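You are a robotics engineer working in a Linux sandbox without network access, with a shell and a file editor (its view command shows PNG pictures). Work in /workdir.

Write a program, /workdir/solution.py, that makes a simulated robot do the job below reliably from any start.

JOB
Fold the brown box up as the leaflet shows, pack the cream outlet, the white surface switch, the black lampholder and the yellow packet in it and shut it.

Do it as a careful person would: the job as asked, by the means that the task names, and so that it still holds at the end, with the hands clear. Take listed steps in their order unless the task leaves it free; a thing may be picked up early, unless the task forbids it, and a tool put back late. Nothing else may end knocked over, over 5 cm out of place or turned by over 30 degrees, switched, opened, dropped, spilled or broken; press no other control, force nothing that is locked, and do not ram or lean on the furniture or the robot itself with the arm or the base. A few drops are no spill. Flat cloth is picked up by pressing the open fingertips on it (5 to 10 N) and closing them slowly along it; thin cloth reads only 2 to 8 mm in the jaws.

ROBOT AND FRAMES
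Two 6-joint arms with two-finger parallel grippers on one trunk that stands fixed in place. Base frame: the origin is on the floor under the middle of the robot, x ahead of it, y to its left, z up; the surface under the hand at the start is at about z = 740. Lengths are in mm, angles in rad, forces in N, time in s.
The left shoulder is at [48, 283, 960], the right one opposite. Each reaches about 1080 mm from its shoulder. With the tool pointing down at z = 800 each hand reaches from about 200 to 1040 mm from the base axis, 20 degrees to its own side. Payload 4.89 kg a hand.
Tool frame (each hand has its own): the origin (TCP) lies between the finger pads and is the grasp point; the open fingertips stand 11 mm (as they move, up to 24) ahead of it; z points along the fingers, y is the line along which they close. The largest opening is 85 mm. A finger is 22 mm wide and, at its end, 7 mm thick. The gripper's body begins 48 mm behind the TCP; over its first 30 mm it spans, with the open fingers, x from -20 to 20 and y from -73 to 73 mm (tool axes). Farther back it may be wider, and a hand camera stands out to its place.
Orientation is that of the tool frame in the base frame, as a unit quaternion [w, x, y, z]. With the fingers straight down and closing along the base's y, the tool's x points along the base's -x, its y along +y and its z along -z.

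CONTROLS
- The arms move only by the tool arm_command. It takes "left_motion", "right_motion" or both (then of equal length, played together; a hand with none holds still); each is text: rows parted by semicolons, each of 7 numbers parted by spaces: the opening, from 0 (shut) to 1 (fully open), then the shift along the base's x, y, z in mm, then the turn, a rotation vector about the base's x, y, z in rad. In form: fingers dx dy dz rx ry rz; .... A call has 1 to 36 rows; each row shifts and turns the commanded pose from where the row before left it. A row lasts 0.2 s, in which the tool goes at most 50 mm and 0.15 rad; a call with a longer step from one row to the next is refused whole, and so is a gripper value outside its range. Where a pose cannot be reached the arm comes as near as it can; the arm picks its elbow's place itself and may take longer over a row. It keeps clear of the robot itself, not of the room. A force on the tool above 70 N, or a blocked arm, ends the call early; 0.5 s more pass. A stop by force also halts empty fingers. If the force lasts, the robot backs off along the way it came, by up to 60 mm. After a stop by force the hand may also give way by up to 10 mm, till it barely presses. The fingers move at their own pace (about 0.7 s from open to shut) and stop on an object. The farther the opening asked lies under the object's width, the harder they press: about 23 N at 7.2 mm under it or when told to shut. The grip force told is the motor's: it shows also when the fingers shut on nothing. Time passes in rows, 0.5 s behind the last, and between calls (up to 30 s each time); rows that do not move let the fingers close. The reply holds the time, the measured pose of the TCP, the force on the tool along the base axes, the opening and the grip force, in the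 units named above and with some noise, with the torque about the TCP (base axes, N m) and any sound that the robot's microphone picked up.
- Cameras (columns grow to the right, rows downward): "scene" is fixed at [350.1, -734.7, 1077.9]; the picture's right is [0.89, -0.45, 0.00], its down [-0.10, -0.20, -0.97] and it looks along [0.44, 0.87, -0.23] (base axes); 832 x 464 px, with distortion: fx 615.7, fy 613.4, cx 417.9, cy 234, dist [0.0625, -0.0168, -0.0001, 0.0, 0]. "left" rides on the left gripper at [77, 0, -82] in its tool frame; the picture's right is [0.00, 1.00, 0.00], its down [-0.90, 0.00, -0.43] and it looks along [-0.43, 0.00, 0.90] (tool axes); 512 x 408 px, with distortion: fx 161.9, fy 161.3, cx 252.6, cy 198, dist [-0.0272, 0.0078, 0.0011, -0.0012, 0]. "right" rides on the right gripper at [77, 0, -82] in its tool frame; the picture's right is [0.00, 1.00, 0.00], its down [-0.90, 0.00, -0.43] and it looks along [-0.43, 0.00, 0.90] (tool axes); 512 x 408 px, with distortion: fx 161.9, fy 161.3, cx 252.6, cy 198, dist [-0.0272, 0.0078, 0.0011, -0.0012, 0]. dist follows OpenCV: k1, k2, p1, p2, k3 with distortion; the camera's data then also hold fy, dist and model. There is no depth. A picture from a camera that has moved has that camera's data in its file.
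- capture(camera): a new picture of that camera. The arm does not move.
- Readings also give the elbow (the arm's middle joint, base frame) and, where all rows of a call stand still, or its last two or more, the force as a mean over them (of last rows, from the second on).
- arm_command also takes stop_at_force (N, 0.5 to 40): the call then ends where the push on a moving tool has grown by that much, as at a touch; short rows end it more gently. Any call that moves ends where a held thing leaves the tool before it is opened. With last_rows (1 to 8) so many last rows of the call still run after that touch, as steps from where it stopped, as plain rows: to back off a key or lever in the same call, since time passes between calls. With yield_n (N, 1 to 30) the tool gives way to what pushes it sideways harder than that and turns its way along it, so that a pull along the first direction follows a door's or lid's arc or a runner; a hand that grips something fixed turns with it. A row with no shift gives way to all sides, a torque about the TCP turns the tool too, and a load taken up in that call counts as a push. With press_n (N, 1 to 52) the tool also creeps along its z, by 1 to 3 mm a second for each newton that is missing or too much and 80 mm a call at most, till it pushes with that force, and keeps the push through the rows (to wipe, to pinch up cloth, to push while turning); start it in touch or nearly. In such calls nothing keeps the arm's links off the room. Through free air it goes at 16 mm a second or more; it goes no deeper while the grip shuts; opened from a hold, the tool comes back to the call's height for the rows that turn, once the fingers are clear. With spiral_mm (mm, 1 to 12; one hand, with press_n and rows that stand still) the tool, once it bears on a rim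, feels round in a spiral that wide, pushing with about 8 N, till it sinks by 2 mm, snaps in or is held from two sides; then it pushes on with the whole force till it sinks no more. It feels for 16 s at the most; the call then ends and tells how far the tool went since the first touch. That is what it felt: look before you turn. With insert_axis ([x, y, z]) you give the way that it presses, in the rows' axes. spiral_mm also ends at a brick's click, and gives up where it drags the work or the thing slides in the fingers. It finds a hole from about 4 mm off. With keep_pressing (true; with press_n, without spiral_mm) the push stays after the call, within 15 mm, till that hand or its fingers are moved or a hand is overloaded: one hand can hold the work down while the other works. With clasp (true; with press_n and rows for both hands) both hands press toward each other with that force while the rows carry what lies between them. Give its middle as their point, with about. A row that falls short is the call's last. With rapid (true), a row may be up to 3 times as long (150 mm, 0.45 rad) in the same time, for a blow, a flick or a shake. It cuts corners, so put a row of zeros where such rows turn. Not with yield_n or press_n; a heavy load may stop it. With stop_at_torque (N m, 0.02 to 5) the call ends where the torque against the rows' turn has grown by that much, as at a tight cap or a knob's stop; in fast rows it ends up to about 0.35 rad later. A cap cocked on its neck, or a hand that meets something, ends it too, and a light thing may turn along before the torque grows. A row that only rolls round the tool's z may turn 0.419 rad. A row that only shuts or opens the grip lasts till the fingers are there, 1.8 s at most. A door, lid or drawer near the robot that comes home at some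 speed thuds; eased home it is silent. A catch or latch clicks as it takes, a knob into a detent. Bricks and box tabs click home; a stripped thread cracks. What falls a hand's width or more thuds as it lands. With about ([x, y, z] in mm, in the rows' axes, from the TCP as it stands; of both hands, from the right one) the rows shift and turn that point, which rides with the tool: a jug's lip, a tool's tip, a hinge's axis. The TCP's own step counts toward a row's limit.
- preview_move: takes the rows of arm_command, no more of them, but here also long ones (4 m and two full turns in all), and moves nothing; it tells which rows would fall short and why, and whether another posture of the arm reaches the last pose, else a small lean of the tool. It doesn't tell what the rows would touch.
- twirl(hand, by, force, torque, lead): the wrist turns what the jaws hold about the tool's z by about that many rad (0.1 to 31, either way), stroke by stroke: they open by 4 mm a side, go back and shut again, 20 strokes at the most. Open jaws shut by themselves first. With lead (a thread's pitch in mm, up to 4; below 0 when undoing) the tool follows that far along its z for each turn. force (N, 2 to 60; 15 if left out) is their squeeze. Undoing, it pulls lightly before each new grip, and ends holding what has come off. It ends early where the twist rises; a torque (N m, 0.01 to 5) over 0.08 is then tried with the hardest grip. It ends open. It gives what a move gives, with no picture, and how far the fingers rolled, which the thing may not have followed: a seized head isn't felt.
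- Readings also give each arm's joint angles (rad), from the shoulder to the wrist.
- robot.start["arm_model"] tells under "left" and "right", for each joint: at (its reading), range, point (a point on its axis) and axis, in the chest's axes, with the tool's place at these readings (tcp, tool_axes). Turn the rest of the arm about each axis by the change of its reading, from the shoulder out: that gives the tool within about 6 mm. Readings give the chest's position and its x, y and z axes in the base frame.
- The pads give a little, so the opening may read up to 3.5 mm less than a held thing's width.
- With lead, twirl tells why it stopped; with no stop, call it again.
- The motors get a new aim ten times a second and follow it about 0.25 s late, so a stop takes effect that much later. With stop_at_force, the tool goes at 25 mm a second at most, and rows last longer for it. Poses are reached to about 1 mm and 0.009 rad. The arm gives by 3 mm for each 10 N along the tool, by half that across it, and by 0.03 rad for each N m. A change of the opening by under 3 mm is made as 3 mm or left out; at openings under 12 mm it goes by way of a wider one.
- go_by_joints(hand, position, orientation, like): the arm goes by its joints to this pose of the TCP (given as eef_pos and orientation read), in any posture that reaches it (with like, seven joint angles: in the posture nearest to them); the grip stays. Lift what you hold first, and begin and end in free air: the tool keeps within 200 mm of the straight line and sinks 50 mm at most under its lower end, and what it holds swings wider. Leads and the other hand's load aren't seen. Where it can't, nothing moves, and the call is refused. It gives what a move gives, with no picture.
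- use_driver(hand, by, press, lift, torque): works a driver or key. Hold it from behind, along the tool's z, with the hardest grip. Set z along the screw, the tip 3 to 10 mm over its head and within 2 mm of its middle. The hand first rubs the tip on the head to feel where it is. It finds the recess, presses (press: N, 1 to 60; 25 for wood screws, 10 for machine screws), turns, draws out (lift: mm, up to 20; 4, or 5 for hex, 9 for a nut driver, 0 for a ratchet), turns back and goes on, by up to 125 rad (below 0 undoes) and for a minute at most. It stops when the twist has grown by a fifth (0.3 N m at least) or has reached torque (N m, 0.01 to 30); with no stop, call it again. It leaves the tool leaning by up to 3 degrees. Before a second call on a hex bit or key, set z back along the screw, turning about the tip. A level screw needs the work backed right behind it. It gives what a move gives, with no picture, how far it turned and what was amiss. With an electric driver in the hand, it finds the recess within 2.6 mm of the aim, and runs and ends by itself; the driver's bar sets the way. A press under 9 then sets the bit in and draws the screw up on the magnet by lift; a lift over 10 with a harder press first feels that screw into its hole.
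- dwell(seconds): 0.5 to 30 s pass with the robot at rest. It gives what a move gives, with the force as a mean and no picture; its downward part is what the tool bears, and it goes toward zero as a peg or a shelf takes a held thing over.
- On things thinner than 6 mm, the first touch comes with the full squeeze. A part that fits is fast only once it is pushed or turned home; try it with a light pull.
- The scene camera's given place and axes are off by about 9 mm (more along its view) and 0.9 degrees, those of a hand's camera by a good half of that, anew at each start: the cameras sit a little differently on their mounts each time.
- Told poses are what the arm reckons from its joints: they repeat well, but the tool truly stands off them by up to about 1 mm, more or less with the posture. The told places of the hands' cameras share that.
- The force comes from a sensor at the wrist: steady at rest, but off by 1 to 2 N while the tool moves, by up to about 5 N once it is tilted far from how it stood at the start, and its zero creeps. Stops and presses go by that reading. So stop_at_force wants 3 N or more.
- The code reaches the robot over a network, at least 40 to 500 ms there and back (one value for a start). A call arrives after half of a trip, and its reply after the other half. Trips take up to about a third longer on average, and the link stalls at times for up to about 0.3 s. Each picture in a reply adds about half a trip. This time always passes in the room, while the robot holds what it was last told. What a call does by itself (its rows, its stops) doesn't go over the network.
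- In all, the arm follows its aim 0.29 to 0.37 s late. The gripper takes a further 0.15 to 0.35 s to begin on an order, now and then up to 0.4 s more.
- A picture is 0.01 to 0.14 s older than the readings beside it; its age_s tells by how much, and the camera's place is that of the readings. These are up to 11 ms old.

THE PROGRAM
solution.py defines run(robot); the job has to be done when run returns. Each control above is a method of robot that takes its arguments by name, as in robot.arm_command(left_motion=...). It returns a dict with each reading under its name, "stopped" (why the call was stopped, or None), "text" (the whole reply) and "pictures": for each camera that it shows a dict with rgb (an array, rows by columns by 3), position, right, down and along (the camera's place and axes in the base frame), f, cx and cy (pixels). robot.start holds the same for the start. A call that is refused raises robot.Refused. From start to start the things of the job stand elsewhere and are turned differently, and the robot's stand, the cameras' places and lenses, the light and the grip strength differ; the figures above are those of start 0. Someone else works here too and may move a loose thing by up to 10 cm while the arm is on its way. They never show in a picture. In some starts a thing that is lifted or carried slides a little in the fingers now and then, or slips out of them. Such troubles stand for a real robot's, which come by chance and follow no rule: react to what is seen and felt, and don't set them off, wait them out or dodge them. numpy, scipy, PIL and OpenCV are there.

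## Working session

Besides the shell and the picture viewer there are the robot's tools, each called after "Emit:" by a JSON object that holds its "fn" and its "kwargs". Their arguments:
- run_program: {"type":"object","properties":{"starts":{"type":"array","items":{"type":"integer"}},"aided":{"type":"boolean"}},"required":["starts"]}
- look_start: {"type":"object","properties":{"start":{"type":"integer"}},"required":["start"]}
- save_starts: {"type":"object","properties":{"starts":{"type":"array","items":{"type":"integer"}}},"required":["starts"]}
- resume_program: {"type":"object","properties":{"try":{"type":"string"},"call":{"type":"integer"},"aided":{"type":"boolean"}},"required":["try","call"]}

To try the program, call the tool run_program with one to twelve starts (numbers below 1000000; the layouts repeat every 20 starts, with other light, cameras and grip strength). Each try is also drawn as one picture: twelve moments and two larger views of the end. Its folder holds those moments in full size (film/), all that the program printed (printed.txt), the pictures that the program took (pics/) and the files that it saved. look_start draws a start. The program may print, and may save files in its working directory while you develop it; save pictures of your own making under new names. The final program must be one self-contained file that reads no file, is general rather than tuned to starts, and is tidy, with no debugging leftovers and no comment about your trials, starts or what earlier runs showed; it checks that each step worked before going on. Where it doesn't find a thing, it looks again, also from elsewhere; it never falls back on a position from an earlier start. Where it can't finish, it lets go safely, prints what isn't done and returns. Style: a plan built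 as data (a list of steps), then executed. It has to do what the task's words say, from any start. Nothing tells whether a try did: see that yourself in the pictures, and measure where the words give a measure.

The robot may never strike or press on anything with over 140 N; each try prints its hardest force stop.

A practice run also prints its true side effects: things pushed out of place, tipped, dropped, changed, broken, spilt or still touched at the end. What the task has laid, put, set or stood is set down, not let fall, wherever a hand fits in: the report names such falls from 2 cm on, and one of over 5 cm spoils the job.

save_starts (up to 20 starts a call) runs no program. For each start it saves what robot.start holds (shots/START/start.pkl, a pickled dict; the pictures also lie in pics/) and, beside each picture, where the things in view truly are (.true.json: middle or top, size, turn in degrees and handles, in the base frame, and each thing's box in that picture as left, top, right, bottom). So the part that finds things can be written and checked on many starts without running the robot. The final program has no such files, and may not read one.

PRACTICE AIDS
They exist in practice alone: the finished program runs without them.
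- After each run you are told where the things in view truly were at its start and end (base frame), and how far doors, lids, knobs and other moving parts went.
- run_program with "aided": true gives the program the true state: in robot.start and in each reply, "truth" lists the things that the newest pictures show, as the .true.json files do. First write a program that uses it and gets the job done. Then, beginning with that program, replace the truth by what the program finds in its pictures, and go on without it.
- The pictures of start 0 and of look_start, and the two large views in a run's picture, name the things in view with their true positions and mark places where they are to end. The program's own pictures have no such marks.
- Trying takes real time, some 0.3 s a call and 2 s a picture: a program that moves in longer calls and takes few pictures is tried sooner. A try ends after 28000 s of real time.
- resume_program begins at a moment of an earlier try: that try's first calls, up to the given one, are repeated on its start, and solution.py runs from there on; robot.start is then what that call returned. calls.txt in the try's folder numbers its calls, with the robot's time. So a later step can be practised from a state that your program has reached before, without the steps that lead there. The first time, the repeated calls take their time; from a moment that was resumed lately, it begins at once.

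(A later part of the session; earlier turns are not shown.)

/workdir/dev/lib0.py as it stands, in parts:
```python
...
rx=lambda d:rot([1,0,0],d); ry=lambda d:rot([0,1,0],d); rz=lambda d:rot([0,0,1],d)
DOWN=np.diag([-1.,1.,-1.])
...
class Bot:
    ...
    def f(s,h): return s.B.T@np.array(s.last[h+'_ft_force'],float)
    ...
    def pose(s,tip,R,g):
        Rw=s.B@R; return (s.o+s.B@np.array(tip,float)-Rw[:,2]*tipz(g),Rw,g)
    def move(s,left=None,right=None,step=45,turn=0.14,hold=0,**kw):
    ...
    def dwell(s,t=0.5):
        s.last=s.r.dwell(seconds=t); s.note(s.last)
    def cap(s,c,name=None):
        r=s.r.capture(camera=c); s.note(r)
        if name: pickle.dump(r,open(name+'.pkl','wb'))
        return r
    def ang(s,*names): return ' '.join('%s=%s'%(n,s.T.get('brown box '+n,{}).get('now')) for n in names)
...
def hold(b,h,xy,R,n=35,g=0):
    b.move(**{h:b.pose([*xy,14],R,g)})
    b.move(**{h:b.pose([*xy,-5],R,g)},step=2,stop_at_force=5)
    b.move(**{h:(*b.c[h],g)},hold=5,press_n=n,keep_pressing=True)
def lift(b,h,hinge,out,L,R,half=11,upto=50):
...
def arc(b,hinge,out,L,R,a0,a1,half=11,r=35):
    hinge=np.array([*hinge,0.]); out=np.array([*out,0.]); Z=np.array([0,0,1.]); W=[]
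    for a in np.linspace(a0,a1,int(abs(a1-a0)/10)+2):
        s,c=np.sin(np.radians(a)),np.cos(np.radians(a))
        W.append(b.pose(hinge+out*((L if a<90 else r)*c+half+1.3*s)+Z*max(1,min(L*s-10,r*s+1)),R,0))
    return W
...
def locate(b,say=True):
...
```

Emit:
{"fn": "run_program", "kwargs": {"starts": [20,10], "aided": true}}

```text
start 20: the program ran to its end; ended at 86 s after 23 calls; force stops 0; side effects: set box is still touched; picture: runs/011_start20/film.png
truly, at the start (base frame, mm): brown box middle [719.0, 238.0, 741.0], turned -98.0 degrees; cream outlet middle [730.0, -35.0, 765.0], turned -90.0 degrees; brown box inside top [721.0, 238.0, 743.0], turned -98.0 degrees; white surface switch middle [730.0, -127.0, 763.0], turned -90.0 degrees; black lampholder middle [625.0, -35.0, 766.0], turned -90.0 degrees; yellow packet middle [625.0, -127.0, 761.0], turned -90.0 degrees; brown box left front ear middle [630.0, 368.0, 741.0], turned to -0.0 degrees (shut 90.0, open 0.0); brown box front wall middle [614.0, 254.0, 741.0], turned to -0.0 degrees (shut 90.0, open 0.0); brown box wall top middle [586.0, 258.0, 741.0], turned to -0.0 degrees (shut 90.0, open 0.0); brown box left side middle [736.0, 353.0, 741.0], turned to 0.0 degrees (shut 90.0, open 0.0); brown box inner wall middle [559.0, 262.0, 741.0], turned to -0.0 degrees (shut 90.0, open 0.0); small black board middle [680.0, -80.0, 745.0], turned -90.0 degrees; brown box left back ear middle [841.0, 337.0, 741.0], turned to 0.0 degrees (shut 90.0, open 0.0); brown box right front ear middle [596.0, 139.0, 741.0], turned to -0.0 degrees (shut 90.0, open 0.0); brown box back wall middle [824.0, 222.0, 741.0], turned to -0.0 degrees (shut 90.0, open 0.0); brown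 box right side middle [702.0, 123.0, 741.0], turned to 0.0 degrees (shut 90.0, open 0.0)
truly, at the end (base frame, mm): brown box middle [649.0, 248.0, 741.0], turned -93.0 degrees; cream outlet middle [730.0, -35.0, 765.0], turned -90.0 degrees; brown box inside top [651.0, 248.0, 743.0], turned -93.0 degrees; white surface switch middle [730.0, -127.0, 763.0], turned -90.0 degrees; black lampholder middle [625.0, -35.0, 766.0], turned -90.0 degrees; yellow packet middle [625.0, -127.0, 761.0], turned -90.0 degrees; brown box right side middle [644.0, 149.0, 765.0], turned to 71.1 degrees (shut 90.0, open 0.0); brown box left side middle [655.0, 364.0, 742.0], turned to 0.0 degrees (shut 90.0, open 0.0); brown box right front ear middle [537.0, 154.0, 765.0], turned to 0.0 degrees (shut 90.0, open 0.0); brown box front wall middle [543.0, 253.0, 742.0], turned to 0.1 degrees (shut 90.0, open 0.0); brown box right back ear middle [749.0, 143.0, 765.0], turned to 0.0 degrees (shut 90.0, open 0.0); brown box left front ear middle [548.0, 369.0, 742.0], turned to 0.0 degrees (shut 90.0, open 0.0); brown box back wall middle [755.0, 243.0, 741.0], turned to 0.0 degrees (shut 90.0, open 0.0); brown box left back ear middle [760.0, 358.0, 742.0], turned to 0.0 degrees (shut 90.0, open 0.0); brown box wall top middle [515.0, 255.0, 742.0], turned to -0.0 degrees (shut 90.0, open 0.0); brown box inner wall middle [488.0, 256.0, 742.0], turned to -0.0 degrees (shut 90.0, open 0.0)
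truly, parts that move: brown box left front ear turns from 90 (shut) to 0 (open) degrees: -0 at the start, -0 to -0 on the way, 0 at the end; brown box front wall turns from 90 (shut) to 0 (open) degrees: -0 at the start, -0 to 0.1 on the way, 0.1 at the end; brown box wall top turns from 90 (shut) to 0 (open) degrees: -0 at the start, -0 to -0 on the way, -0 at the end; brown box left side turns from 90 (shut) to 0 (open) degrees: 0 at the start, 0 to 0 on the way, 0 at the end; brown box inner wall turns from 90 (shut) to 0 (open) degrees: -0 at the start, -0 to -0 on the way, -0 at the end; brown box left back ear turns from 90 (shut) to 0 (open) degrees: 0 at the start, 0 to 0 on the way, 0 at the end; brown box right front ear turns from 90 (shut) to 0 (open) degrees: -0 at the start, -0 to -0 on the way, 0 at the end; brown box back wall turns from 90 (shut) to 0 (open) degrees: -0 at the start, -0 to -0 on the way, 0 at the end
box [719.  237.8] -8.4
7.4 l [70.3 -0.3  2.6] [-2.2  0.2  9.2]  [-0.1  0.2  1. ] yaw -98.0 tilt 0
10.1 l [72.2 -0.1  2.6] [ 3.8 -1.3  9.1]  [8.  1.2 1. ] yaw -93.0 tilt 0
box [646.8 248.6] -2.9
33.9 r [   0.7 -136.1   34.1] [ -1.3 -11.    4.2] right side=48.1 [1.1 0.5 1. ] yaw -93.0 tilt 0
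37.3 r [  0.3 -87.2  32.5] [ 0.3 -4.1  2.5] right side=118.3 [1.1 0.5 1. ] yaw -93.0 tilt 0
right side=61.2
44.7 r [  0.1 -87.3  31.8] [ 0.1 -3.7  1.2] right side=119.0 [ 1.2 -0.5  1. ] yaw -93.0 tilt 0
right side=65.1
52.1 r [  0.1 -86.9  31.9] [ 0.2 -3.8  1.9] right side=120.0 [ 1.2 -0.5  1. ] yaw -93.0 tilt 0
82.9 r [  0.5 -86.8  31.8] [ 1.1 -3.9  1.7] right side=120.3 [ 2.2 -0.5  1. ] yaw -93.0 tilt 0
right side=71.1

start 10: the program ran to its end; ended at 83 s after 23 calls; force stops 0; side effects: set box is still touched; picture: runs/011_start10/film.png
truly, at the start (base frame, mm): brown box middle [678.0, 210.0, 741.0], turned -88.0 degrees; cream outlet middle [756.0, -19.0, 765.0], turned -80.0 degrees; brown box inside top [680.0, 210.0, 743.0], turned -88.0 degrees; white surface switch middle [773.0, -109.0, 763.0], turned -80.0 degrees; black lampholder middle [653.0, -37.0, 766.0], turned -80.0 degrees; yellow packet middle [669.0, -128.0, 761.0], turned -80.0 degrees; brown box left front ear middle [566.0, 321.0, 741.0], turned to -0.0 degrees (shut 90.0, open 0.0); small black board middle [715.0, -72.0, 745.0], turned -80.0 degrees; brown box front wall middle [572.0, 205.0, 741.0], turned to -0.0 degrees (shut 90.0, open 0.0); brown box wall top middle [544.0, 204.0, 741.0], turned to -0.0 degrees (shut 90.0, open 0.0); brown box inner wall middle [516.0, 203.0, 741.0], turned to -0.0 degrees (shut 90.0, open 0.0); brown box left side middle [673.0, 326.0, 741.0], turned to 0.0 degrees (shut 90.0, open 0.0); brown box right front ear middle [575.0, 89.0, 741.0], turned to -0.0 degrees (shut 90.0, open 0.0); brown box left back ear middle [779.0, 330.0, 741.0], turned to 0.0 degrees (shut 90.0, open 0.0); brown box back wall middle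 [784.0, 214.0, 741.0], turned to -0.0 degrees (shut 90.0, open 0.0); brown box right side middle [683.0, 94.0, 741.0], turned to 0.0 degrees (shut 90.0, open 0.0)
truly, at the end (base frame, mm): brown box middle [606.0, 218.0, 741.0], turned -89.0 degrees; cream outlet middle [756.0, -19.0, 765.0], turned -80.0 degrees; brown box inside top [608.0, 218.0, 743.0], turned -89.0 degrees; white surface switch middle [773.0, -109.0, 763.0], turned -80.0 degrees; black lampholder middle [653.0, -37.0, 766.0], turned -80.0 degrees; yellow packet middle [669.0, -128.0, 761.0], turned -80.0 degrees; brown box right side middle [607.0, 119.0, 765.0], turned to 71.1 degrees (shut 90.0, open 0.0); brown box left side middle [605.0, 334.0, 742.0], turned to 0.0 degrees (shut 90.0, open 0.0); brown box right front ear middle [500.0, 117.0, 765.0], turned to 0.0 degrees (shut 90.0, open 0.0); brown box right back ear middle [713.0, 120.0, 765.0], turned to 0.0 degrees (shut 90.0, open 0.0); brown box front wall middle [500.0, 217.0, 742.0], turned to 0.1 degrees (shut 90.0, open 0.0); brown box back wall middle [712.0, 219.0, 741.0], turned to 0.0 degrees (shut 90.0, open 0.0); brown box left front ear middle [497.0, 333.0, 742.0], turned to 0.0 degrees (shut 90.0, open 0.0); brown box left back ear middle [710.0, 335.0, 742.0], turned to 0.0 degrees (shut 90.0, open 0.0); brown box wall top middle [472.0, 216.0, 742.0], turned to -0.0 degrees (shut 90.0, open 0.0); brown box inner wall middle [445.0, 216.0, 742.0], turned to -0.0 degrees (shut 90.0, open 0.0)
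truly, parts that move: brown box left front ear turns from 90 (shut) to 0 (open) degrees: -0 at the start, -0 to -0 on the way, 0 at the end; brown box front wall turns from 90 (shut) to 0 (open) degrees: -0 at the start, -0 to 0.1 on the way, 0.1 at the end; brown box wall top turns from 90 (shut) to 0 (open) degrees: -0 at the start, -0 to -0 on the way, -0 at the end; brown box inner wall turns from 90 (shut) to 0 (open) degrees: -0 at the start, -0 to -0 on the way, -0 at the end; brown box left side turns from 90 (shut) to 0 (open) degrees: 0 at the start, 0 to 0 on the way, 0 at the end; brown box right front ear turns from 90 (shut) to 0 (open) degrees: -0 at the start, -0 to -0 on the way, 0 at the end; brown box left back ear turns from 90 (shut) to 0 (open) degrees: 0 at the start, 0 to 0 on the way, 0 at the end; brown box back wall turns from 90 (shut) to 0 (open) degrees: -0 at the start, -0 to -0 on the way, 0 at the end
box [677.8 209.6] 2.2
7.1 l [69.8 -0.6  2.4] [-2.9  1.  10.7]  [0.2 0.4 1. ] yaw -88.0 tilt 0
9.7 l [72.3  0.3  2. ] [ 3.8 -0.7  8.1]  [ 7.2 -1.6  1. ] yaw -89.0 tilt 0
box [604.2 218.2] 0.7
31.4 r [   0.6 -137.1   33.6] [ -0.9 -11.2   5.1] right side=45.8 [0.8 0.8 1. ] yaw -89.0 tilt 0
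34.5 r [  0.  -87.4  32.2] [-0.2 -3.4  2.2] right side=117.8 [0.8 0.8 1. ] yaw -89.0 tilt 0
right side=60.7
41.5 r [ -0.  -86.   31.7] [-0.4 -3.5  2.7] right side=120.3 [ 0.8 -0.2  1. ] yaw -89.0 tilt 0
right side=64.9
48.8 r [ -0.4 -86.4  31.8] [-0.7 -3.2  2.5] right side=120.2 [ 1.8 -0.2  1. ] yaw -89.0 tilt 0
79.4 r [  0.1 -86.4  31.7] [ 0.2 -3.   2.2] right side=120.4 [ 1.8 -0.2  1. ] yaw -89.0 tilt 0
right side=71.1
```

```bash
cd /workdir; cat > dev/e1.py <<'EOF'
def run(robot):
    b=Bot(robot); locate(b)
    RL=rx(-10)@rz(-90)@DOWN
    RR=rz(90)@DOWN
    b.move(left=[b.pose([0,50,60],RL,0)],right=[b.pose([0,-150,100],RR,0)])
    hold(b,'left',[0,50],RL)
    lift(b,'right',[0,-91.4],[0,-1],48.9,RR); b.cap('right')
    a0=45
    for a,t in [(124,0)]*8+[(124,30),(124,0)]:
        b.move(right=arc(b,[0,-91.4],[0,-1],48.9,RR,a0,a));print(b.ang('right side'),b.f('right'),end=' '); a0=55
        if t: b.dwell(t)
        b.move(right=arc(b,[0,-91.4],[0,-1],48.9,RR,a,55));print(b.ang('right side'))
    RL=rz(-90)@DOWN; RR=rx(10)@rz(90)@DOWN
    b.move(left=b.pose([0,50,80],RL,0),right=b.pose([0,-130,80],RR,0)); locate(b)
    b.move(left=b.pose([0,150,80],RL,0),right=b.pose([0,-50,80],RR,0))
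    hold(b,'right',[0,-50],RR)
    lift(b,'left',[0,91.4],[0,1],48.9,RL); b.cap('left')
    a0=45
    for a,t in [(124,1),(124,3)]:
        b.move(left=arc(b,[0,91.4],[0,1],48.9,RL,a0,a));print(b.ang('left side'),b.f('left'),end=' '); a0=55
        for i in range(t): b.dwell(30); print(b.f('left'),end=' ')
        b.move(left=arc(b,[0,91.4],[0,1],48.9,RL,a,55));print(b.ang('left side'),b.ang('right side'))
EOF
cat dev/lib0.py dev/e1.py > solution.py
```

```text
(no output)
```

Emit:
{"fn": "run_program", "kwargs": {"starts": [0], "aided": true}}

```text
start 0: the program ran to its end; ended at 253 s after 50 calls; force stops 0; side effects: set box is still touched; picture: runs/012_start0/film.png
truly, at the start (base frame, mm): brown box middle [719.0, 238.0, 741.0], turned -98.0 degrees; cream outlet middle [730.0, -35.0, 765.0], turned -90.0 degrees; brown box inside top [721.0, 238.0, 743.0], turned -98.0 degrees; white surface switch middle [730.0, -127.0, 763.0], turned -90.0 degrees; black lampholder middle [625.0, -35.0, 766.0], turned -90.0 degrees; yellow packet middle [625.0, -127.0, 761.0], turned -90.0 degrees; small black board middle [680.0, -80.0, 745.0], turned -90.0 degrees; brown box inner wall middle [559.0, 262.0, 741.0], turned to -0.0 degrees (shut 90.0, open 0.0); card box leaflet middle [946.0, -180.0, 873.0], turned -88.0 degrees; brown box wall top middle [586.0, 258.0, 741.0], turned to -0.0 degrees (shut 90.0, open 0.0); brown box front wall middle [614.0, 254.0, 741.0], turned to -0.0 degrees (shut 90.0, open 0.0); brown box right front ear middle [596.0, 139.0, 741.0], turned to -0.0 degrees (shut 90.0, open 0.0); brown box left front ear middle [630.0, 368.0, 741.0], turned to -0.0 degrees (shut 90.0, open 0.0); white face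 plate middle [790.0, -495.0, 757.0], turned -90.0 degrees; brown box right side middle [702.0, 123.0, 741.0], turned to 0.0 degrees (shut 90.0, open 0.0); brown box left side middle [736.0, 353.0, 741.0], turned to 0.0 degrees (shut 90.0, open 0.0)
truly, at the end (base frame, mm): brown box middle [723.0, 241.0, 741.0], turned -98.0 degrees; cream outlet middle [730.0, -35.0, 765.0], turned -90.0 degrees; white surface switch middle [730.0, -127.0, 763.0], turned -90.0 degrees; black lampholder middle [625.0, -35.0, 766.0], turned -90.0 degrees; yellow packet middle [625.0, -127.0, 761.0], turned -90.0 degrees; brown box right side middle [710.0, 143.0, 765.0], turned to 73.5 degrees (shut 90.0, open 0.0); brown box left side middle [739.0, 356.0, 742.0], turned to 0.0 degrees (shut 90.0, open 0.0); brown box right back ear middle [815.0, 129.0, 765.0], turned to 0.0 degrees (shut 90.0, open 0.0); brown box left back ear middle [844.0, 341.0, 742.0], turned to 1.3 degrees (shut 90.0, open 0.0); brown box right front ear middle [604.0, 158.0, 765.0], turned to -0.0 degrees (shut 90.0, open 0.0); brown box left front ear middle [633.0, 370.0, 742.0], turned to 0.9 degrees (shut 90.0, open 0.0); brown box back wall middle [829.0, 226.0, 741.0], turned to 0.0 degrees (shut 90.0, open 0.0); brown box front wall middle [618.0, 255.0, 742.0], turned to 0.0 degrees (shut 90.0, open 0.0); brown box wall top middle [590.0, 259.0, 742.0], turned to -0.0 degrees (shut 90.0, open 0.0); brown box inner wall middle [563.0, 263.0, 742.0], turned to -0.0 degrees (shut 90.0, open 0.0); brown box lid middle [929.0, 213.0, 742.0], turned to -0.0 degrees (shut 90.0, open 0.0)
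truly, parts that move: brown box inner wall turns from 90 (shut) to 0 (open) degrees: -0 at the start, -0 to -0 on the way, -0 at the end; brown box wall top turns from 90 (shut) to 0 (open) degrees: -0 at the start, -0 to -0 on the way, -0 at the end; brown box front wall turns from 90 (shut) to 0 (open) degrees: -0 at the start, -0 to -0 on the way, 0 at the end; brown box right front ear turns from 90 (shut) to 0 (open) degrees: -0 at the start, -0 to -0 on the way, -0 at the end; brown box left front ear turns from 90 (shut) to 0 (open) degrees: -0 at the start, -0 to 0.9 on the way, 0.9 at the end; brown box right side turns from 90 (shut) to 0 (open) degrees: 0 at the start, 0 to 125 on the way, 73.5 at the end; brown box left side turns from 90 (shut) to 0 (open) degrees: 0 at the start, -0.1 to 0 on the way, 0 at the end; brown box back wall turns from 90 (shut) to 0 (open) degrees: -0 at the start, -0 to -0 on the way, 0 at the end
box [719.  237.8] -8.3
right side=121.7 [ 0.7 -3.6  2.8] right side=61.6
right side=123.5 [ 0.2 -3.7  1.8] right side=65.3
right side=124.2 [ 1.6 -3.2  1.9] right side=67.8
right side=123.6 [ 1.4 -3.6  1.8] right side=69.3
right side=124.4 [ 0.9 -3.9  1.5] right side=70.5
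right side=124.1 [ 1.7 -3.8  1.1] right side=71.2
right side=125.0 [ 1.6 -3.5  1.5] right side=72.0
right side=125.0 [ 1.6 -3.4  2. ] right side=72.5
right side=124.3 [ 1.4 -3.7  0.7] right side=73.5
right side=124.8 [ 1.5 -3.1  1.7] right side=73.5
box [721.4 236.8] -8.4
left side=-0.0 [0.4 0.1 0.3] [0.6 0.2 0.5] left side=0.0 right side=73.5
left side=0.0 [0.4 0.2 0.2] [ 0.3 -0.1  0.5] [0.  0.4 0.4] [ 0.4 -0.   0.5] left side=0.0 right side=73.5
```

```bash
cd /workdir
cat > dev/lib0.py <<'EOF'
import numpy as np, time, json, pickle
from scipy.spatial.transform import Rotation as Rot, Slerp
np.set_printoptions(precision=1, suppress=True, linewidth=200)
def quat2R(q): return Rot.from_quat([q[1],q[2],q[3],q[0]]).as_matrix()
def rot(axis,deg):
    a=np.array(axis,float); return Rot.from_rotvec(a/np.linalg.norm(a)*np.radians(deg)).as_matrix()
rx=lambda d:rot([1,0,0],d); ry=lambda d:rot([0,1,0],d); rz=lambda d:rot([0,0,1],d)
sin=lambda a:np.sin(np.radians(a)); cos=lambda a:np.cos(np.radians(a))
DOWN=np.diag([-1.,1.,-1.]); Z=np.array([0,0,1.])
H=('left','right'); SG={'left':1,'right':-1}; OTHER={'left':'right','right':'left'}
OUT={'left':rz(-90)@DOWN,'right':rz(90)@DOWN}
def tipz(w): return float(np.interp(w,[0,13,26,42,51,68,85],[24,24.3,23.8,22.2,20.7,16.8,10.9]))
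SH={'front wall':'F','wall top':'T','inner wall':'I','left side':'Ls','right side':'Rs','left front ear':'Lf','right front ear':'Rf','left back ear':'Lb','right back ear':'Rb','back wall':'B','lid':'lid','left lid wing':'Lw','right lid wing':'Rw','lid flap':'flap'}
class Bot:
    def __init__(s,robot):
        s.r=robot; s.last=robot.start; s.T={}
        s.w={h:(0 if s.last[h+'_grip_width']<1 else min(85,s.last[h+'_grip_width'])) for h in H}
        s.c={}; s.sync(); s.o=np.array([719,238.8,740.]); s.B=rz(-8.36); s.note(s.last)
    def note(s,r):
        s.fresh={t['name']:t for t in r.get('truth',[])}; s.T.update(s.fresh)
    def sync(s,hs=H):
        for h in hs: s.c[h]=(s.p(h),s.R(h))
    def p(s,h): return np.array(s.last[h+'_eef_pos'],float)
    def R(s,h): return quat2R(s.last[h+'_orientation'])
    def f(s,h): return s.B.T@np.array(s.last[h+'_ft_force'],float)
    def tip(s,h): return s.B.T@(s.p(h)+s.R(h)[:,2]*tipz(s.w[h])-s.o)
    def pose(s,tip,R,w=0):
        Rw=s.B@R; return (s.o+s.B@np.array(tip,float)-Rw[:,2]*tipz(w),Rw,w)
    def here(s,h,d=(0,0,0),w=None): return (s.c[h][0]+s.B@np.array(d,float),s.c[h][1],s.w[h] if w is None else w)
    def go(s,h,way,**kw): return s.move(**{h:way},**kw)
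    def move(s,left=None,right=None,step=45,turn=0.14,hold=0,**kw):
        P={h:(w if isinstance(w,list) else [w]) for h,w in zip(H,(left,right)) if w is not None}
        m=max(len(w) for w in P.values()); rows={h:[] for h in P}
        for i in range(m):
            D={}; n=1
            for h,w in P.items():
                p,R,g=w[min(i,len(w)-1)]; p0,R0=s.c[h]
                D[h]=(p-p0,Rot.from_matrix(R@R0.T).as_rotvec(),g); s.c[h]=(p,R); s.w[h]=g
                n=int(max(n,np.ceil(np.linalg.norm(D[h][0])/step),np.ceil(np.linalg.norm(D[h][1])/turn)))
            for h,(d,rv,g) in D.items(): rows[h]+=[' '.join('%.5f'%v for v in [g/85,*(d/n),*(rv/n)])]*n
        for h in P: rows[h]+=['%.5f 0 0 0 0 0 0'%(s.w[h]/85)]*hold
        N=len(rows[h])
        for k in range(0,N,36):
            s.last=s.r.arm_command(**{h+'_motion':';'.join(rows[h][k:k+36]) for h in P},**kw); s.note(s.last)
            for l in s.last['text'].split('\n'):
                if not l.startswith(('time_s','left_','right_','chest','left joints','right joints','stopped')): print('  >',l[:200])
            if s.last['stopped']:
                if 'as was asked' not in s.last['stopped']: print('STOP',s.last['stopped'][:200])
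                s.sync(P); break
        if 'press_n' in kw: s.sync(P)
        for h in P:
            if np.linalg.norm(s.f(h))<2 and np.linalg.norm(s.p(h)-s.c[h][0])>1.3: s.sync([h])
        return s.last
    def dwell(s,t=0.5):
        s.last=s.r.dwell(seconds=t); s.note(s.last)
        for l in s.last['text'].split('\n'):
            if 'sound' in l: print('  >',l[:200])
    def cap(s,c,name=None):
        r=s.r.capture(camera=c); s.note(r)
        if name: pickle.dump(r,open(name+'.pkl','wb'))
        return r
    def ang(s): return ' '.join('%s=%.0f'%(v,s.fresh['brown box '+n]['now']) for n,v in SH.items() if abs(s.fresh.get('brown box '+n,{}).get('now',0))>1.5)
    def box(s): t=s.T['brown box']; return '%s y%.0f t%s'%(np.round(s.B.T@(np.array(t['centre'])-s.o)),t['yaw']+90-np.degrees(np.arctan2(s.B[1,0],s.B[0,0])),t['tilt'])
    def say(s,h,tag=''): print(tag,'%.0fs'%s.last['time_s'],h[0],np.round(s.tip(h)),s.f(h),'w%.0f'%s.last[h+'_grip_width'],s.ang(),s.box())
PIV={'front wall':(-81.7,0),'back wall':(81.5,0),'left side':(0,91.4),'right side':(0,-91.4)}
def locate(b,say=False):
    T=b.fresh if 'brown box' in b.fresh else b.T
    t=T['brown box']; A=[np.radians(t['yaw']+90)]; C=[t['centre'][:2]]
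    for n,s in (('front wall',1),('back wall',-1)):
        if 'brown box '+n in T: a=T['brown box '+n]['axis']; A.append(np.arctan2(-s*a[0],s*a[1]))
    a=np.angle(np.mean(np.exp(1j*np.array([x for x in A if abs(np.angle(np.exp(1j*(x-A[0]))))<0.03])))); B=rz(np.degrees(a))
    for n,p in PIV.items():
        if 'brown box '+n in T: C.append(np.array(T['brown box '+n]['pivot'][:2])-B[:2,:2]@p)
    b.o=np.array([*np.mean(C,0),740.]); b.B=B
    if say: print('box',b.o[:2],'%.1f'%np.degrees(a))
def hold(b,h,xy,R,n=35,w=60):
    b.go(h,b.pose([*xy,12],R,w))
    b.go(h,b.pose([*xy,-5],R,w),step=2,stop_at_force=5)
    b.go(h,b.here(h),hold=5,press_n=n,keep_pressing=True); locate(b)
def up(b,h,z=90):
    b.sync([h]); b.go(h,b.here(h,[0,0,z-b.tip(h)[2]]))
def slide(b,h,at,xy,heading):
    b.go(h,[b.pose([*at,90],DOWN,85),b.pose([*at,10],DOWN,85)])
    b.go(h,b.pose([*at,-5],DOWN,85),step=2,stop_at_force=5)
    b.go(h,b.here(h),hold=3,press_n=10); z=b.tip(h)[2]
    b.o=np.array([*xy,740]); b.B=rz(heading)
    b.go(h,b.pose([*at,z],DOWN,85),step=10,turn=0.03,press_n=10); up(b,h); locate(b,True)
def lift(b,h,hinge,out,L,R,half=11,upto=50):
    hinge=np.array([*hinge,0.]); out=np.array([*out,0.])
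    b.go(h,b.pose(hinge+out*(L+half+9)+Z*8,R))
    b.go(h,b.pose(hinge+out*(L+half+9)-Z*5,R),step=2,stop_at_force=4); z=b.tip(h)[2]
    b.go(h,b.pose(hinge+out*(L+half-8)+Z*z,R),step=1,stop_at_force=4)
    e=(b.tip(h)-hinge)@out
    P=lambda a,d,dz=0:b.pose(hinge+out*(e-d-L*(1-cos(a)))+Z*(z+dz+L*sin(a)),R)
    b.go(h,[P(a,d) for a,d in [(0,5.5),(0,5.5),(4,5.5),(8,5.5),(14,5.5),(19,5.5),(22,5.5),(22,-5),(1,-4),(1,0)]],step=5)
    b.go(h,[P(a,d,-5) for a,d in [(7,4),(14,4.5),(20,4),(30,3),(40,2),(upto,1)]],step=5)
    print('lift z%.1f e%.1f'%(z,e-L-half),b.f(h))
def arc(b,hinge,out,L,R,a0,a1,half=11,r=35):
    hinge=np.array([*hinge,0.]); out=np.array([*out,0.]); W=[]
    for a in np.linspace(a0,a1,int(abs(a1-a0)/10)+2):
        s,c=sin(a),cos(a)
        W.append(b.pose(hinge+out*((L if a<90 else r)*c+half+1.3*s)+Z*max(1,min(L*s-10,r*s+1)),R))
    return W
def swap(b,holder,xy,wxy,WR=None,HR=None,w=60,ww=0):
    W=OTHER[holder]; HR=OUT[holder] if HR is None else HR; WR=OUT[W] if WR is None else WR
    for h in H:
        if b.tip(h)[2]<80: up(b,h)
    locate(b)
    b.move(**{holder:b.pose([*xy,90],HR,w),W:b.pose([*wxy,90],WR,ww)})
    hold(b,holder,xy,HR,w=w)
def side(b,h,a=136):
    s=SG[h]; R=OUT[h]
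    lift(b,h,[0,91.4*s],[0,s],48.9,R); b.cap(h)
    b.go(h,arc(b,[0,91.4*s],[0,s],48.9,R,50,a)); b.dwell(12); b.say(h,'side')
    b.go(h,arc(b,[0,91.4*s],[0,s],48.9,R,a,60)); b.say(h); up(b,h)
def ear(b,h,e,w=18):
    s=SG[h]; P=lambda x,y,z=24,w=50:b.pose([e*x,s*y,z],DOWN,w)
    b.go(h,[P(115,150,90),P(115,150)])
    b.go(h,[P(115,115),P(108,92),P(90,84.5),P(56,84.5)],step=12)
    b.go(h,P(56,84.5,w=w),hold=4); b.dwell(2); b.say(h,'ear')
    b.go(h,P(56,84.5),hold=4); b.go(h,P(75,84.5,90),step=20); b.say(h)
EOF
cat > dev/e1.py <<'EOF'
def run(robot):
    b=Bot(robot); locate(b)
    for i in range(2): slide(b,'left',(70,0),(570,215),0)
    swap(b,'left',(0,55),(0,-160)); side(b,'right')
    swap(b,'right',(0,-55),(0,160)); side(b,'left')
    ear(b,'left',-1); ear(b,'left',1)
    swap(b,'left',(0,55),(-115,-150),DOWN,ww=50)
    ear(b,'right',-1); ear(b,'right',1)
    swap(b,'right',(45,-30),(-200,0),HR=rz(135)@DOWN,w=30)
    b.cap('left'); b.cap('scene'); b.say('left')
EOF
cat dev/lib0.py dev/e1.py > solution.py
```

```text
(no output)
```

Emit:
{"fn": "run_program", "kwargs": {"starts": [0], "aided": true}}

```text
start 0: the program ran to its end; ended at 185 s after 75 calls; force stops 0; side effects: set box is still touched; picture: runs/013_start0/film.png
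truly, at the start (base frame, mm): brown box middle [719.0, 238.0, 741.0], turned -98.0 degrees; cream outlet middle [730.0, -35.0, 765.0], turned -90.0 degrees; brown box inside top [721.0, 238.0, 743.0], turned -98.0 degrees; white surface switch middle [730.0, -127.0, 763.0], turned -90.0 degrees; black lampholder middle [625.0, -35.0, 766.0], turned -90.0 degrees; yellow packet middle [625.0, -127.0, 761.0], turned -90.0 degrees; small black board middle [680.0, -80.0, 745.0], turned -90.0 degrees; brown box inner wall middle [559.0, 262.0, 741.0], turned to -0.0 degrees (shut 90.0, open 0.0); card box leaflet middle [946.0, -180.0, 873.0], turned -88.0 degrees; brown box wall top middle [586.0, 258.0, 741.0], turned to -0.0 degrees (shut 90.0, open 0.0); brown box front wall middle [614.0, 254.0, 741.0], turned to -0.0 degrees (shut 90.0, open 0.0); brown box right front ear middle [596.0, 139.0, 741.0], turned to -0.0 degrees (shut 90.0, open 0.0); brown box left front ear middle [630.0, 368.0, 741.0], turned to -0.0 degrees (shut 90.0, open 0.0); white face plate middle [790.0, -495.0, 757.0], turned -90.0 degrees; brown box right side middle [702.0, 123.0, 741.0], turned to 0.0 degrees (shut 90.0, open 0.0); brown box left side middle [736.0, 353.0, 741.0], turned to 0.0 degrees (shut 90.0, open 0.0)
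truly, at the end (base frame, mm): brown box middle [587.0, 217.0, 741.0], turned -87.0 degrees; cream outlet middle [730.0, -35.0, 765.0], turned -90.0 degrees; brown box inside top [588.0, 218.0, 743.0], turned -87.0 degrees; white surface switch middle [730.0, -127.0, 763.0], turned -90.0 degrees; black lampholder middle [625.0, -35.0, 766.0], turned -90.0 degrees; yellow packet middle [625.0, -127.0, 761.0], turned -90.0 degrees; brown box back wall middle [693.0, 223.0, 742.0], turned to 0.3 degrees (shut 90.0, open 0.0); brown box right side middle [591.0, 122.0, 766.0], turned to 80.8 degrees (shut 90.0, open 0.0); brown box right back ear middle [697.0, 127.0, 766.0], turned to -1.2 degrees (shut 90.0, open 0.0); brown box inner wall middle [425.0, 210.0, 741.0], turned to -0.0 degrees (shut 90.0, open 0.0); brown box wall top middle [452.0, 211.0, 741.0], turned to -1.4 degrees (shut 90.0, open 0.0); brown box left side middle [582.0, 312.0, 766.0], turned to 81.5 degrees (shut 90.0, open 0.0); brown box left back ear middle [688.0, 316.0, 766.0], turned to 3.3 degrees (shut 90.0, open 0.0); brown box front wall middle [480.0, 212.0, 742.0], turned to 0.0 degrees (shut 90.0, open 0.0); brown box right front ear middle [484.0, 119.0, 766.0], turned to 4.0 degrees (shut 90.0, open 0.0); brown box left front ear middle [475.0, 303.0, 766.0], turned to 8.6 degrees (shut 90.0, open 0.0)
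truly, parts that move: brown box inner wall turns from 90 (shut) to 0 (open) degrees: -0 at the start, -0 to -0 on the way, -0 at the end; brown box wall top turns from 90 (shut) to 0 (open) degrees: -0 at the start, -1.4 to -0 on the way, -1.4 at the end; brown box front wall turns from 90 (shut) to 0 (open) degrees: -0 at the start, -0.1 to 0.7 on the way, 0 at the end; brown box right front ear turns from 90 (shut) to 0 (open) degrees: -0 at the start, -3.2 to 5 on the way, 4 at the end; brown box left front ear turns from 90 (shut) to 0 (open) degrees: -0 at the start, -5.9 to 9.2 on the way, 8.6 at the end; brown box right side turns from 90 (shut) to 0 (open) degrees: 0 at the start, 0 to 136 on the way, 80.8 at the end; brown box left side turns from 90 (shut) to 0 (open) degrees: 0 at the start, 0 to 137.4 on the way, 81.5 at the end; brown box back wall turns from 90 (shut) to 0 (open) degrees: -0 at the start, -0 to 0.4 on the way, 0.3 at the end
box [583.6 221.6] -2.2
box [573.2 217.8] -1.1
lift z0.0 e0.7 [ -0.4 -11.2   5. ]
side 57s r [  1. -79.  26.] [ 1.  -3.1  5.1] w0 Rs=136 Rf=-3 Rb=-3 [1. 0. 1.] y0 t0
 61s r [   1. -127.   31.] [0.2 0.6 0.2] w0 Rs=81 [1. 0. 1.] y0 t0
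STOP stopped in row 2 (left hand): the held thing left the tool; the commanded pose is now the measured one
lift z0.0 e1.1 [-1.9 10.2  3.8]
side 100s l [ 1. 79. 26.] [-0.6  3.4  5.8] w0 Ls=137 Rs=81 Lf=-6 Lb=-6 [ 1. -0.  1.] y0 t0
 103s l [  0. 128.  31.] [ 0.5 -0.5  0.3] w0 Ls=82 Rs=81 [ 1. -0.  1.] y0 t0
ear 116s l [-56.  84.  23.] [-1.   1.6  0.4] w18 Ls=93 Rs=81 Lf=9 [3. 1. 1.] y-1 t0
 119s l [-76.  85.  90.] [ 0.2 -0.3  0.1] w50 Ls=82 Rs=81 Lf=9 [3. 1. 1.] y0 t0
ear 129s l [56. 85. 25.] [1.3 1.3 0.9] w18 Ls=91 Rs=81 Lf=9 Lb=3 [2. 1. 1.] y0 t0
 132s l [74. 84. 90.] [ 0.1  0.  -0.4] w50 Ls=82 Rs=81 Lb=3 [2. 1. 1.] y0 t0
STOP stopped in row 3 (right hand): the held thing left the tool; the commanded pose is now the measured one
ear 154s r [-55. -83.  30.] [-0.9  1.5 10.9] w28 Ls=82 Rs=105 Lf=9 Rf=5 Lb=3 [12. -2.  1.] y4 t0
 159s r [-75. -84.  90.] [-0.   0.1  0. ] w50 Ls=82 Rs=81 Lf=9 Rf=5 Lb=3 [12. -2.  1.] y4 t0
ear 169s r [ 56. -85.  24.] [-1.3 -2.2  1. ] w19 Ls=82 Rs=128 Lf=9 Lb=3 [11. -2.  1.] y4 t0
 172s r [ 76. -84.  90.] [-0.3 -0.  -0.1] w50 Ls=82 Rs=81 Lf=9 Rf=4 Lb=3 [11. -2.  1.] y4 t0
STOP stopped in row 3 (left hand): the held thing left the tool; the commanded pose is now the measured one
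 185s l [-201.   -0.   91.] [ 0.4 -0.2 -0.2] w0 Ls=82 Rs=81 Lf=9 Rf=4 Lb=3 [ 1. -0.  1.] y0 t0
```

```bash
cd /workdir; python3 - <<'EOF'
s=open('dev/lib0.py').read()
s=s.replace("""    b.sync([h]); b.go(h,b.here(h,[0,0,z-b.tip(h)[2]]))""","""    for i in range(3):
        b.sync([h]); b.go(h,b.here(h,[0,0,z-b.tip(h)[2]]))
        if abs(b.tip(h)[2]-z)<15: break""")
s=s.replace("if 'as was asked' not in s.last['stopped']:","if 'as was asked' not in s.last['stopped'] and 'left the tool' not in s.last['stopped']:")
s=s.replace("lambda x,y,z=24,w=50","lambda x,y,z=9,w=50")
s=s.replace("""    b.go(h,[P(115,150,90),P(115,150)])
    b.go(h,[P(115,115),P(108,92),P(90,84.5),P(56,84.5)],step=12)""","""    b.go(h,[P(122,155,90),P(122,155)])
    b.go(h,[P(122,118),P(114,100)],step=12); b.say(h)
    b.go(h,[P(100,88),P(85,84.5)],step=12); b.say(h)
    b.go(h,[P(56,84.5)],step=12); b.say(h)""")
open('dev/lib0.py','w').write(s)
EOF
cat > dev/e1.py <<'EOF'
def run(robot):
    b=Bot(robot); locate(b); b.cap('left'); locate(b)
    ear(b,'left',-1); ear(b,'left',1)
    swap(b,'left',(0,55),(-115,-150),DOWN,ww=50)
    ear(b,'right',-1); ear(b,'right',1)
    swap(b,'right',(45,-30),(-200,0),HR=rz(135)@DOWN,w=30)
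    b.cap('left'); b.cap('scene'); b.say('left')
EOF
cat dev/lib0.py dev/e1.py > solution.py; awk '$2>98 && $2<110' runs/013_start0/calls.txt
```

```text
37 100.5 s dwell
38 103.1 s arm_command
39 104.2 s arm_command
40 107.7 s arm_command
```

Emit:
{"fn": "resume_program", "kwargs": {"try": "013_start0", "call": 39, "aided": true}}

```text
start 0: the program ran to its end; ended at 190 s after 47 calls; force stops 0; side effects: set box is still touched; picture: runs/014_start0/film.png
truly, at the start (base frame, mm): brown box middle [719.0, 238.0, 741.0], turned -98.0 degrees; cream outlet middle [730.0, -35.0, 765.0], turned -90.0 degrees; brown box inside top [721.0, 238.0, 743.0], turned -98.0 degrees; white surface switch middle [730.0, -127.0, 763.0], turned -90.0 degrees; black lampholder middle [625.0, -35.0, 766.0], turned -90.0 degrees; yellow packet middle [625.0, -127.0, 761.0], turned -90.0 degrees; small black board middle [680.0, -80.0, 745.0], turned -90.0 degrees; brown box inner wall middle [559.0, 262.0, 741.0], turned to -0.0 degrees (shut 90.0, open 0.0); card box leaflet middle [946.0, -180.0, 873.0], turned -88.0 degrees; brown box wall top middle [586.0, 258.0, 741.0], turned to -0.0 degrees (shut 90.0, open 0.0); brown box front wall middle [614.0, 254.0, 741.0], turned to -0.0 degrees (shut 90.0, open 0.0); brown box right front ear middle [596.0, 139.0, 741.0], turned to -0.0 degrees (shut 90.0, open 0.0); brown box left front ear middle [630.0, 368.0, 741.0], turned to -0.0 degrees (shut 90.0, open 0.0); white face plate middle [790.0, -495.0, 757.0], turned -90.0 degrees; brown box right side middle [702.0, 123.0, 741.0], turned to 0.0 degrees (shut 90.0, open 0.0); brown box left side middle [736.0, 353.0, 741.0], turned to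 0.0 degrees (shut 90.0, open 0.0)
truly, at the end (base frame, mm): brown box middle [576.0, 219.0, 741.0], turned -91.0 degrees; cream outlet middle [730.0, -35.0, 765.0], turned -90.0 degrees; brown box inside top [577.0, 219.0, 743.0], turned -91.0 degrees; white surface switch middle [730.0, -127.0, 763.0], turned -90.0 degrees; black lampholder middle [625.0, -35.0, 766.0], turned -90.0 degrees; yellow packet middle [625.0, -127.0, 761.0], turned -90.0 degrees; brown box right back ear middle [653.0, 146.0, 772.0], turned to 89.2 degrees (shut 90.0, open 0.0); brown box back wall middle [682.0, 217.0, 741.0], turned to 0.0 degrees (shut 90.0, open 0.0); brown box right side middle [574.0, 121.0, 765.0], turned to 74.9 degrees (shut 90.0, open 0.0); brown box inner wall middle [414.0, 222.0, 741.0], turned to -0.0 degrees (shut 90.0, open 0.0); brown box wall top middle [441.0, 222.0, 741.0], turned to -0.0 degrees (shut 90.0, open 0.0); brown box right front ear middle [495.0, 151.0, 773.0], turned to 88.5 degrees (shut 90.0, open 0.0); brown box left side middle [578.0, 317.0, 765.0], turned to 75.2 degrees (shut 90.0, open 0.0); brown box front wall middle [469.0, 221.0, 741.0], turned to -0.0 degrees (shut 90.0, open 0.0); brown box left front ear middle [498.0, 290.0, 773.0], turned to 89.4 degrees (shut 90.0, open 0.0); brown box lid middle [783.0, 215.0, 742.0], turned to -0.0 degrees (shut 90.0, open 0.0)
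truly, parts that move: brown box inner wall turns from 90 (shut) to 0 (open) degrees: -0 at the start, -0 to -0 on the way, -0 at the end; brown box wall top turns from 90 (shut) to 0 (open) degrees: -0 at the start, -0 to -0 on the way, -0 at the end; brown box front wall turns from 90 (shut) to 0 (open) degrees: -0 at the start, -0 to -0 on the way, -0 at the end; brown box right front ear turns from 90 (shut) to 0 (open) degrees: -0 at the start, -3.2 to 154.6 on the way, 88.5 at the end; brown box left front ear turns from 90 (shut) to 0 (open) degrees: -0 at the start, -5.9 to 157.6 on the way, 89.4 at the end; brown box right side turns from 90 (shut) to 0 (open) degrees: 0 at the start, 0 to 136 on the way, 74.9 at the end; brown box left side turns from 90 (shut) to 0 (open) degrees: 0 at the start, 0 to 137.4 on the way, 75.2 at the end; brown box back wall turns from 90 (shut) to 0 (open) degrees: -0 at the start, -0 to -0 on the way, 0 at the end
 110s l [-114.  100.   10.] [-0.4  1.4  0. ] w50 Ls=92 Rs=81 Lf=48 [0. 1. 1.] y0 t0
 111s l [-85.  85.   9.] [-0.7  0.6  0.6] w50 Ls=91 Rs=81 Lf=99 [0. 1. 1.] y0 t0
 113s l [-56.  85.   9.] [-0.5 -0.1  0.9] w50 Ls=82 Rs=81 Lf=136 [0. 1. 1.] y0 t0
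ear 117s l [-55.  86.   9.] [0.4 2.9 0.7] w17 Ls=90 Rs=81 Lf=158 [0. 1. 1.] y0 t0
 120s l [-75.  85.  90.] [ 0.2 -0.1 -0.1] w50 Ls=75 Rs=81 Lf=90 [0. 1. 1.] y0 t0
 124s l [115. 100.  10.] [0.6 1.1 0.6] w50 Ls=92 Rs=81 Lf=89 Lb=48 [0. 1. 1.] y0 t0
 126s l [85. 85.  8.] [1.3 0.3 0.3] w50 Ls=92 Rs=81 Lf=89 Lb=101 [0. 1. 1.] y0 t0
 127s l [56. 84.  8.] [ 1.  -0.5  0. ] w50 Ls=83 Rs=81 Lf=89 Lb=136 [0. 1. 1.] y0 t0
ear 132s l [55. 86.  9.] [1.6 2.3 0.2] w19 Ls=90 Rs=81 Lf=89 Lb=156 [0. 1. 1.] y0 t0
 135s l [74. 84. 89.] [-0.   0.1 -0.5] w50 Ls=75 Rs=81 Lf=89 Lb=89 [0. 1. 1.] y0 t0
 151s r [-115. -100.    9.] [-0.5 -1.2 -0.1] w50 Ls=75 Rs=93 Lf=89 Rf=46 Lb=88 [-0. -0.  1.] y0 t0
 154s r [-85. -84.   9.] [-0.9  0.1  0.5] w50 Ls=75 Rs=92 Lf=89 Rf=99 Lb=88 [-0. -0.  1.] y0 t0
 155s r [-56. -84.   8.] [-1.   0.2  0.1] w50 Ls=75 Rs=82 Lf=89 Rf=136 Lb=88 [-0. -0.  1.] y0 t0
ear 159s r [-56. -84.   8.] [ 0.9 -1.2  0.1] w19 Ls=75 Rs=89 Lf=89 Rf=155 Lb=88 [-0. -0.  1.] y0 t0
 163s r [-75. -85.  90.] [ 0.3  0.3 -0.2] w50 Ls=75 Rs=74 Lf=89 Rf=89 Lb=88 [-0. -0.  1.] y0 t0
 167s r [ 114. -100.    9.] [ 0.5 -1.3 -0.1] w50 Ls=75 Rs=92 Lf=89 Rf=88 Lb=88 Rb=49 [-0. -0.  1.] y0 t0
 168s r [ 85. -84.   9.] [ 1.1 -0.5  0. ] w50 Ls=75 Rs=91 Lf=89 Rf=88 Lb=88 Rb=101 [-0. -0.  1.] y0 t0
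 170s r [ 56. -84.   8.] [ 0.6 -0.3  0. ] w51 Ls=75 Rs=82 Lf=89 Rf=88 Lb=88 Rb=137 [-0. -0.  1.] y0 t0
ear 174s r [ 55. -84.   9.] [ 0.2 -1.7  0.6] w18 Ls=75 Rs=90 Lf=89 Rf=88 Lb=88 Rb=156 [-0. -0.  1.] y0 t0
 178s r [ 74. -84.  90.] [ 0.3  0.1 -0.5] w50 Ls=75 Rs=75 Lf=89 Rf=88 Lb=88 Rb=89 [ 1. -0.  1.] y0 t0
 190s l [-200.    0.   90.] [0.4 0.1 0.3] w0 Ls=75 Rs=75 Lf=89 Rf=88 Lb=88 Rb=89 [0. 0. 1.] y0 t0
```

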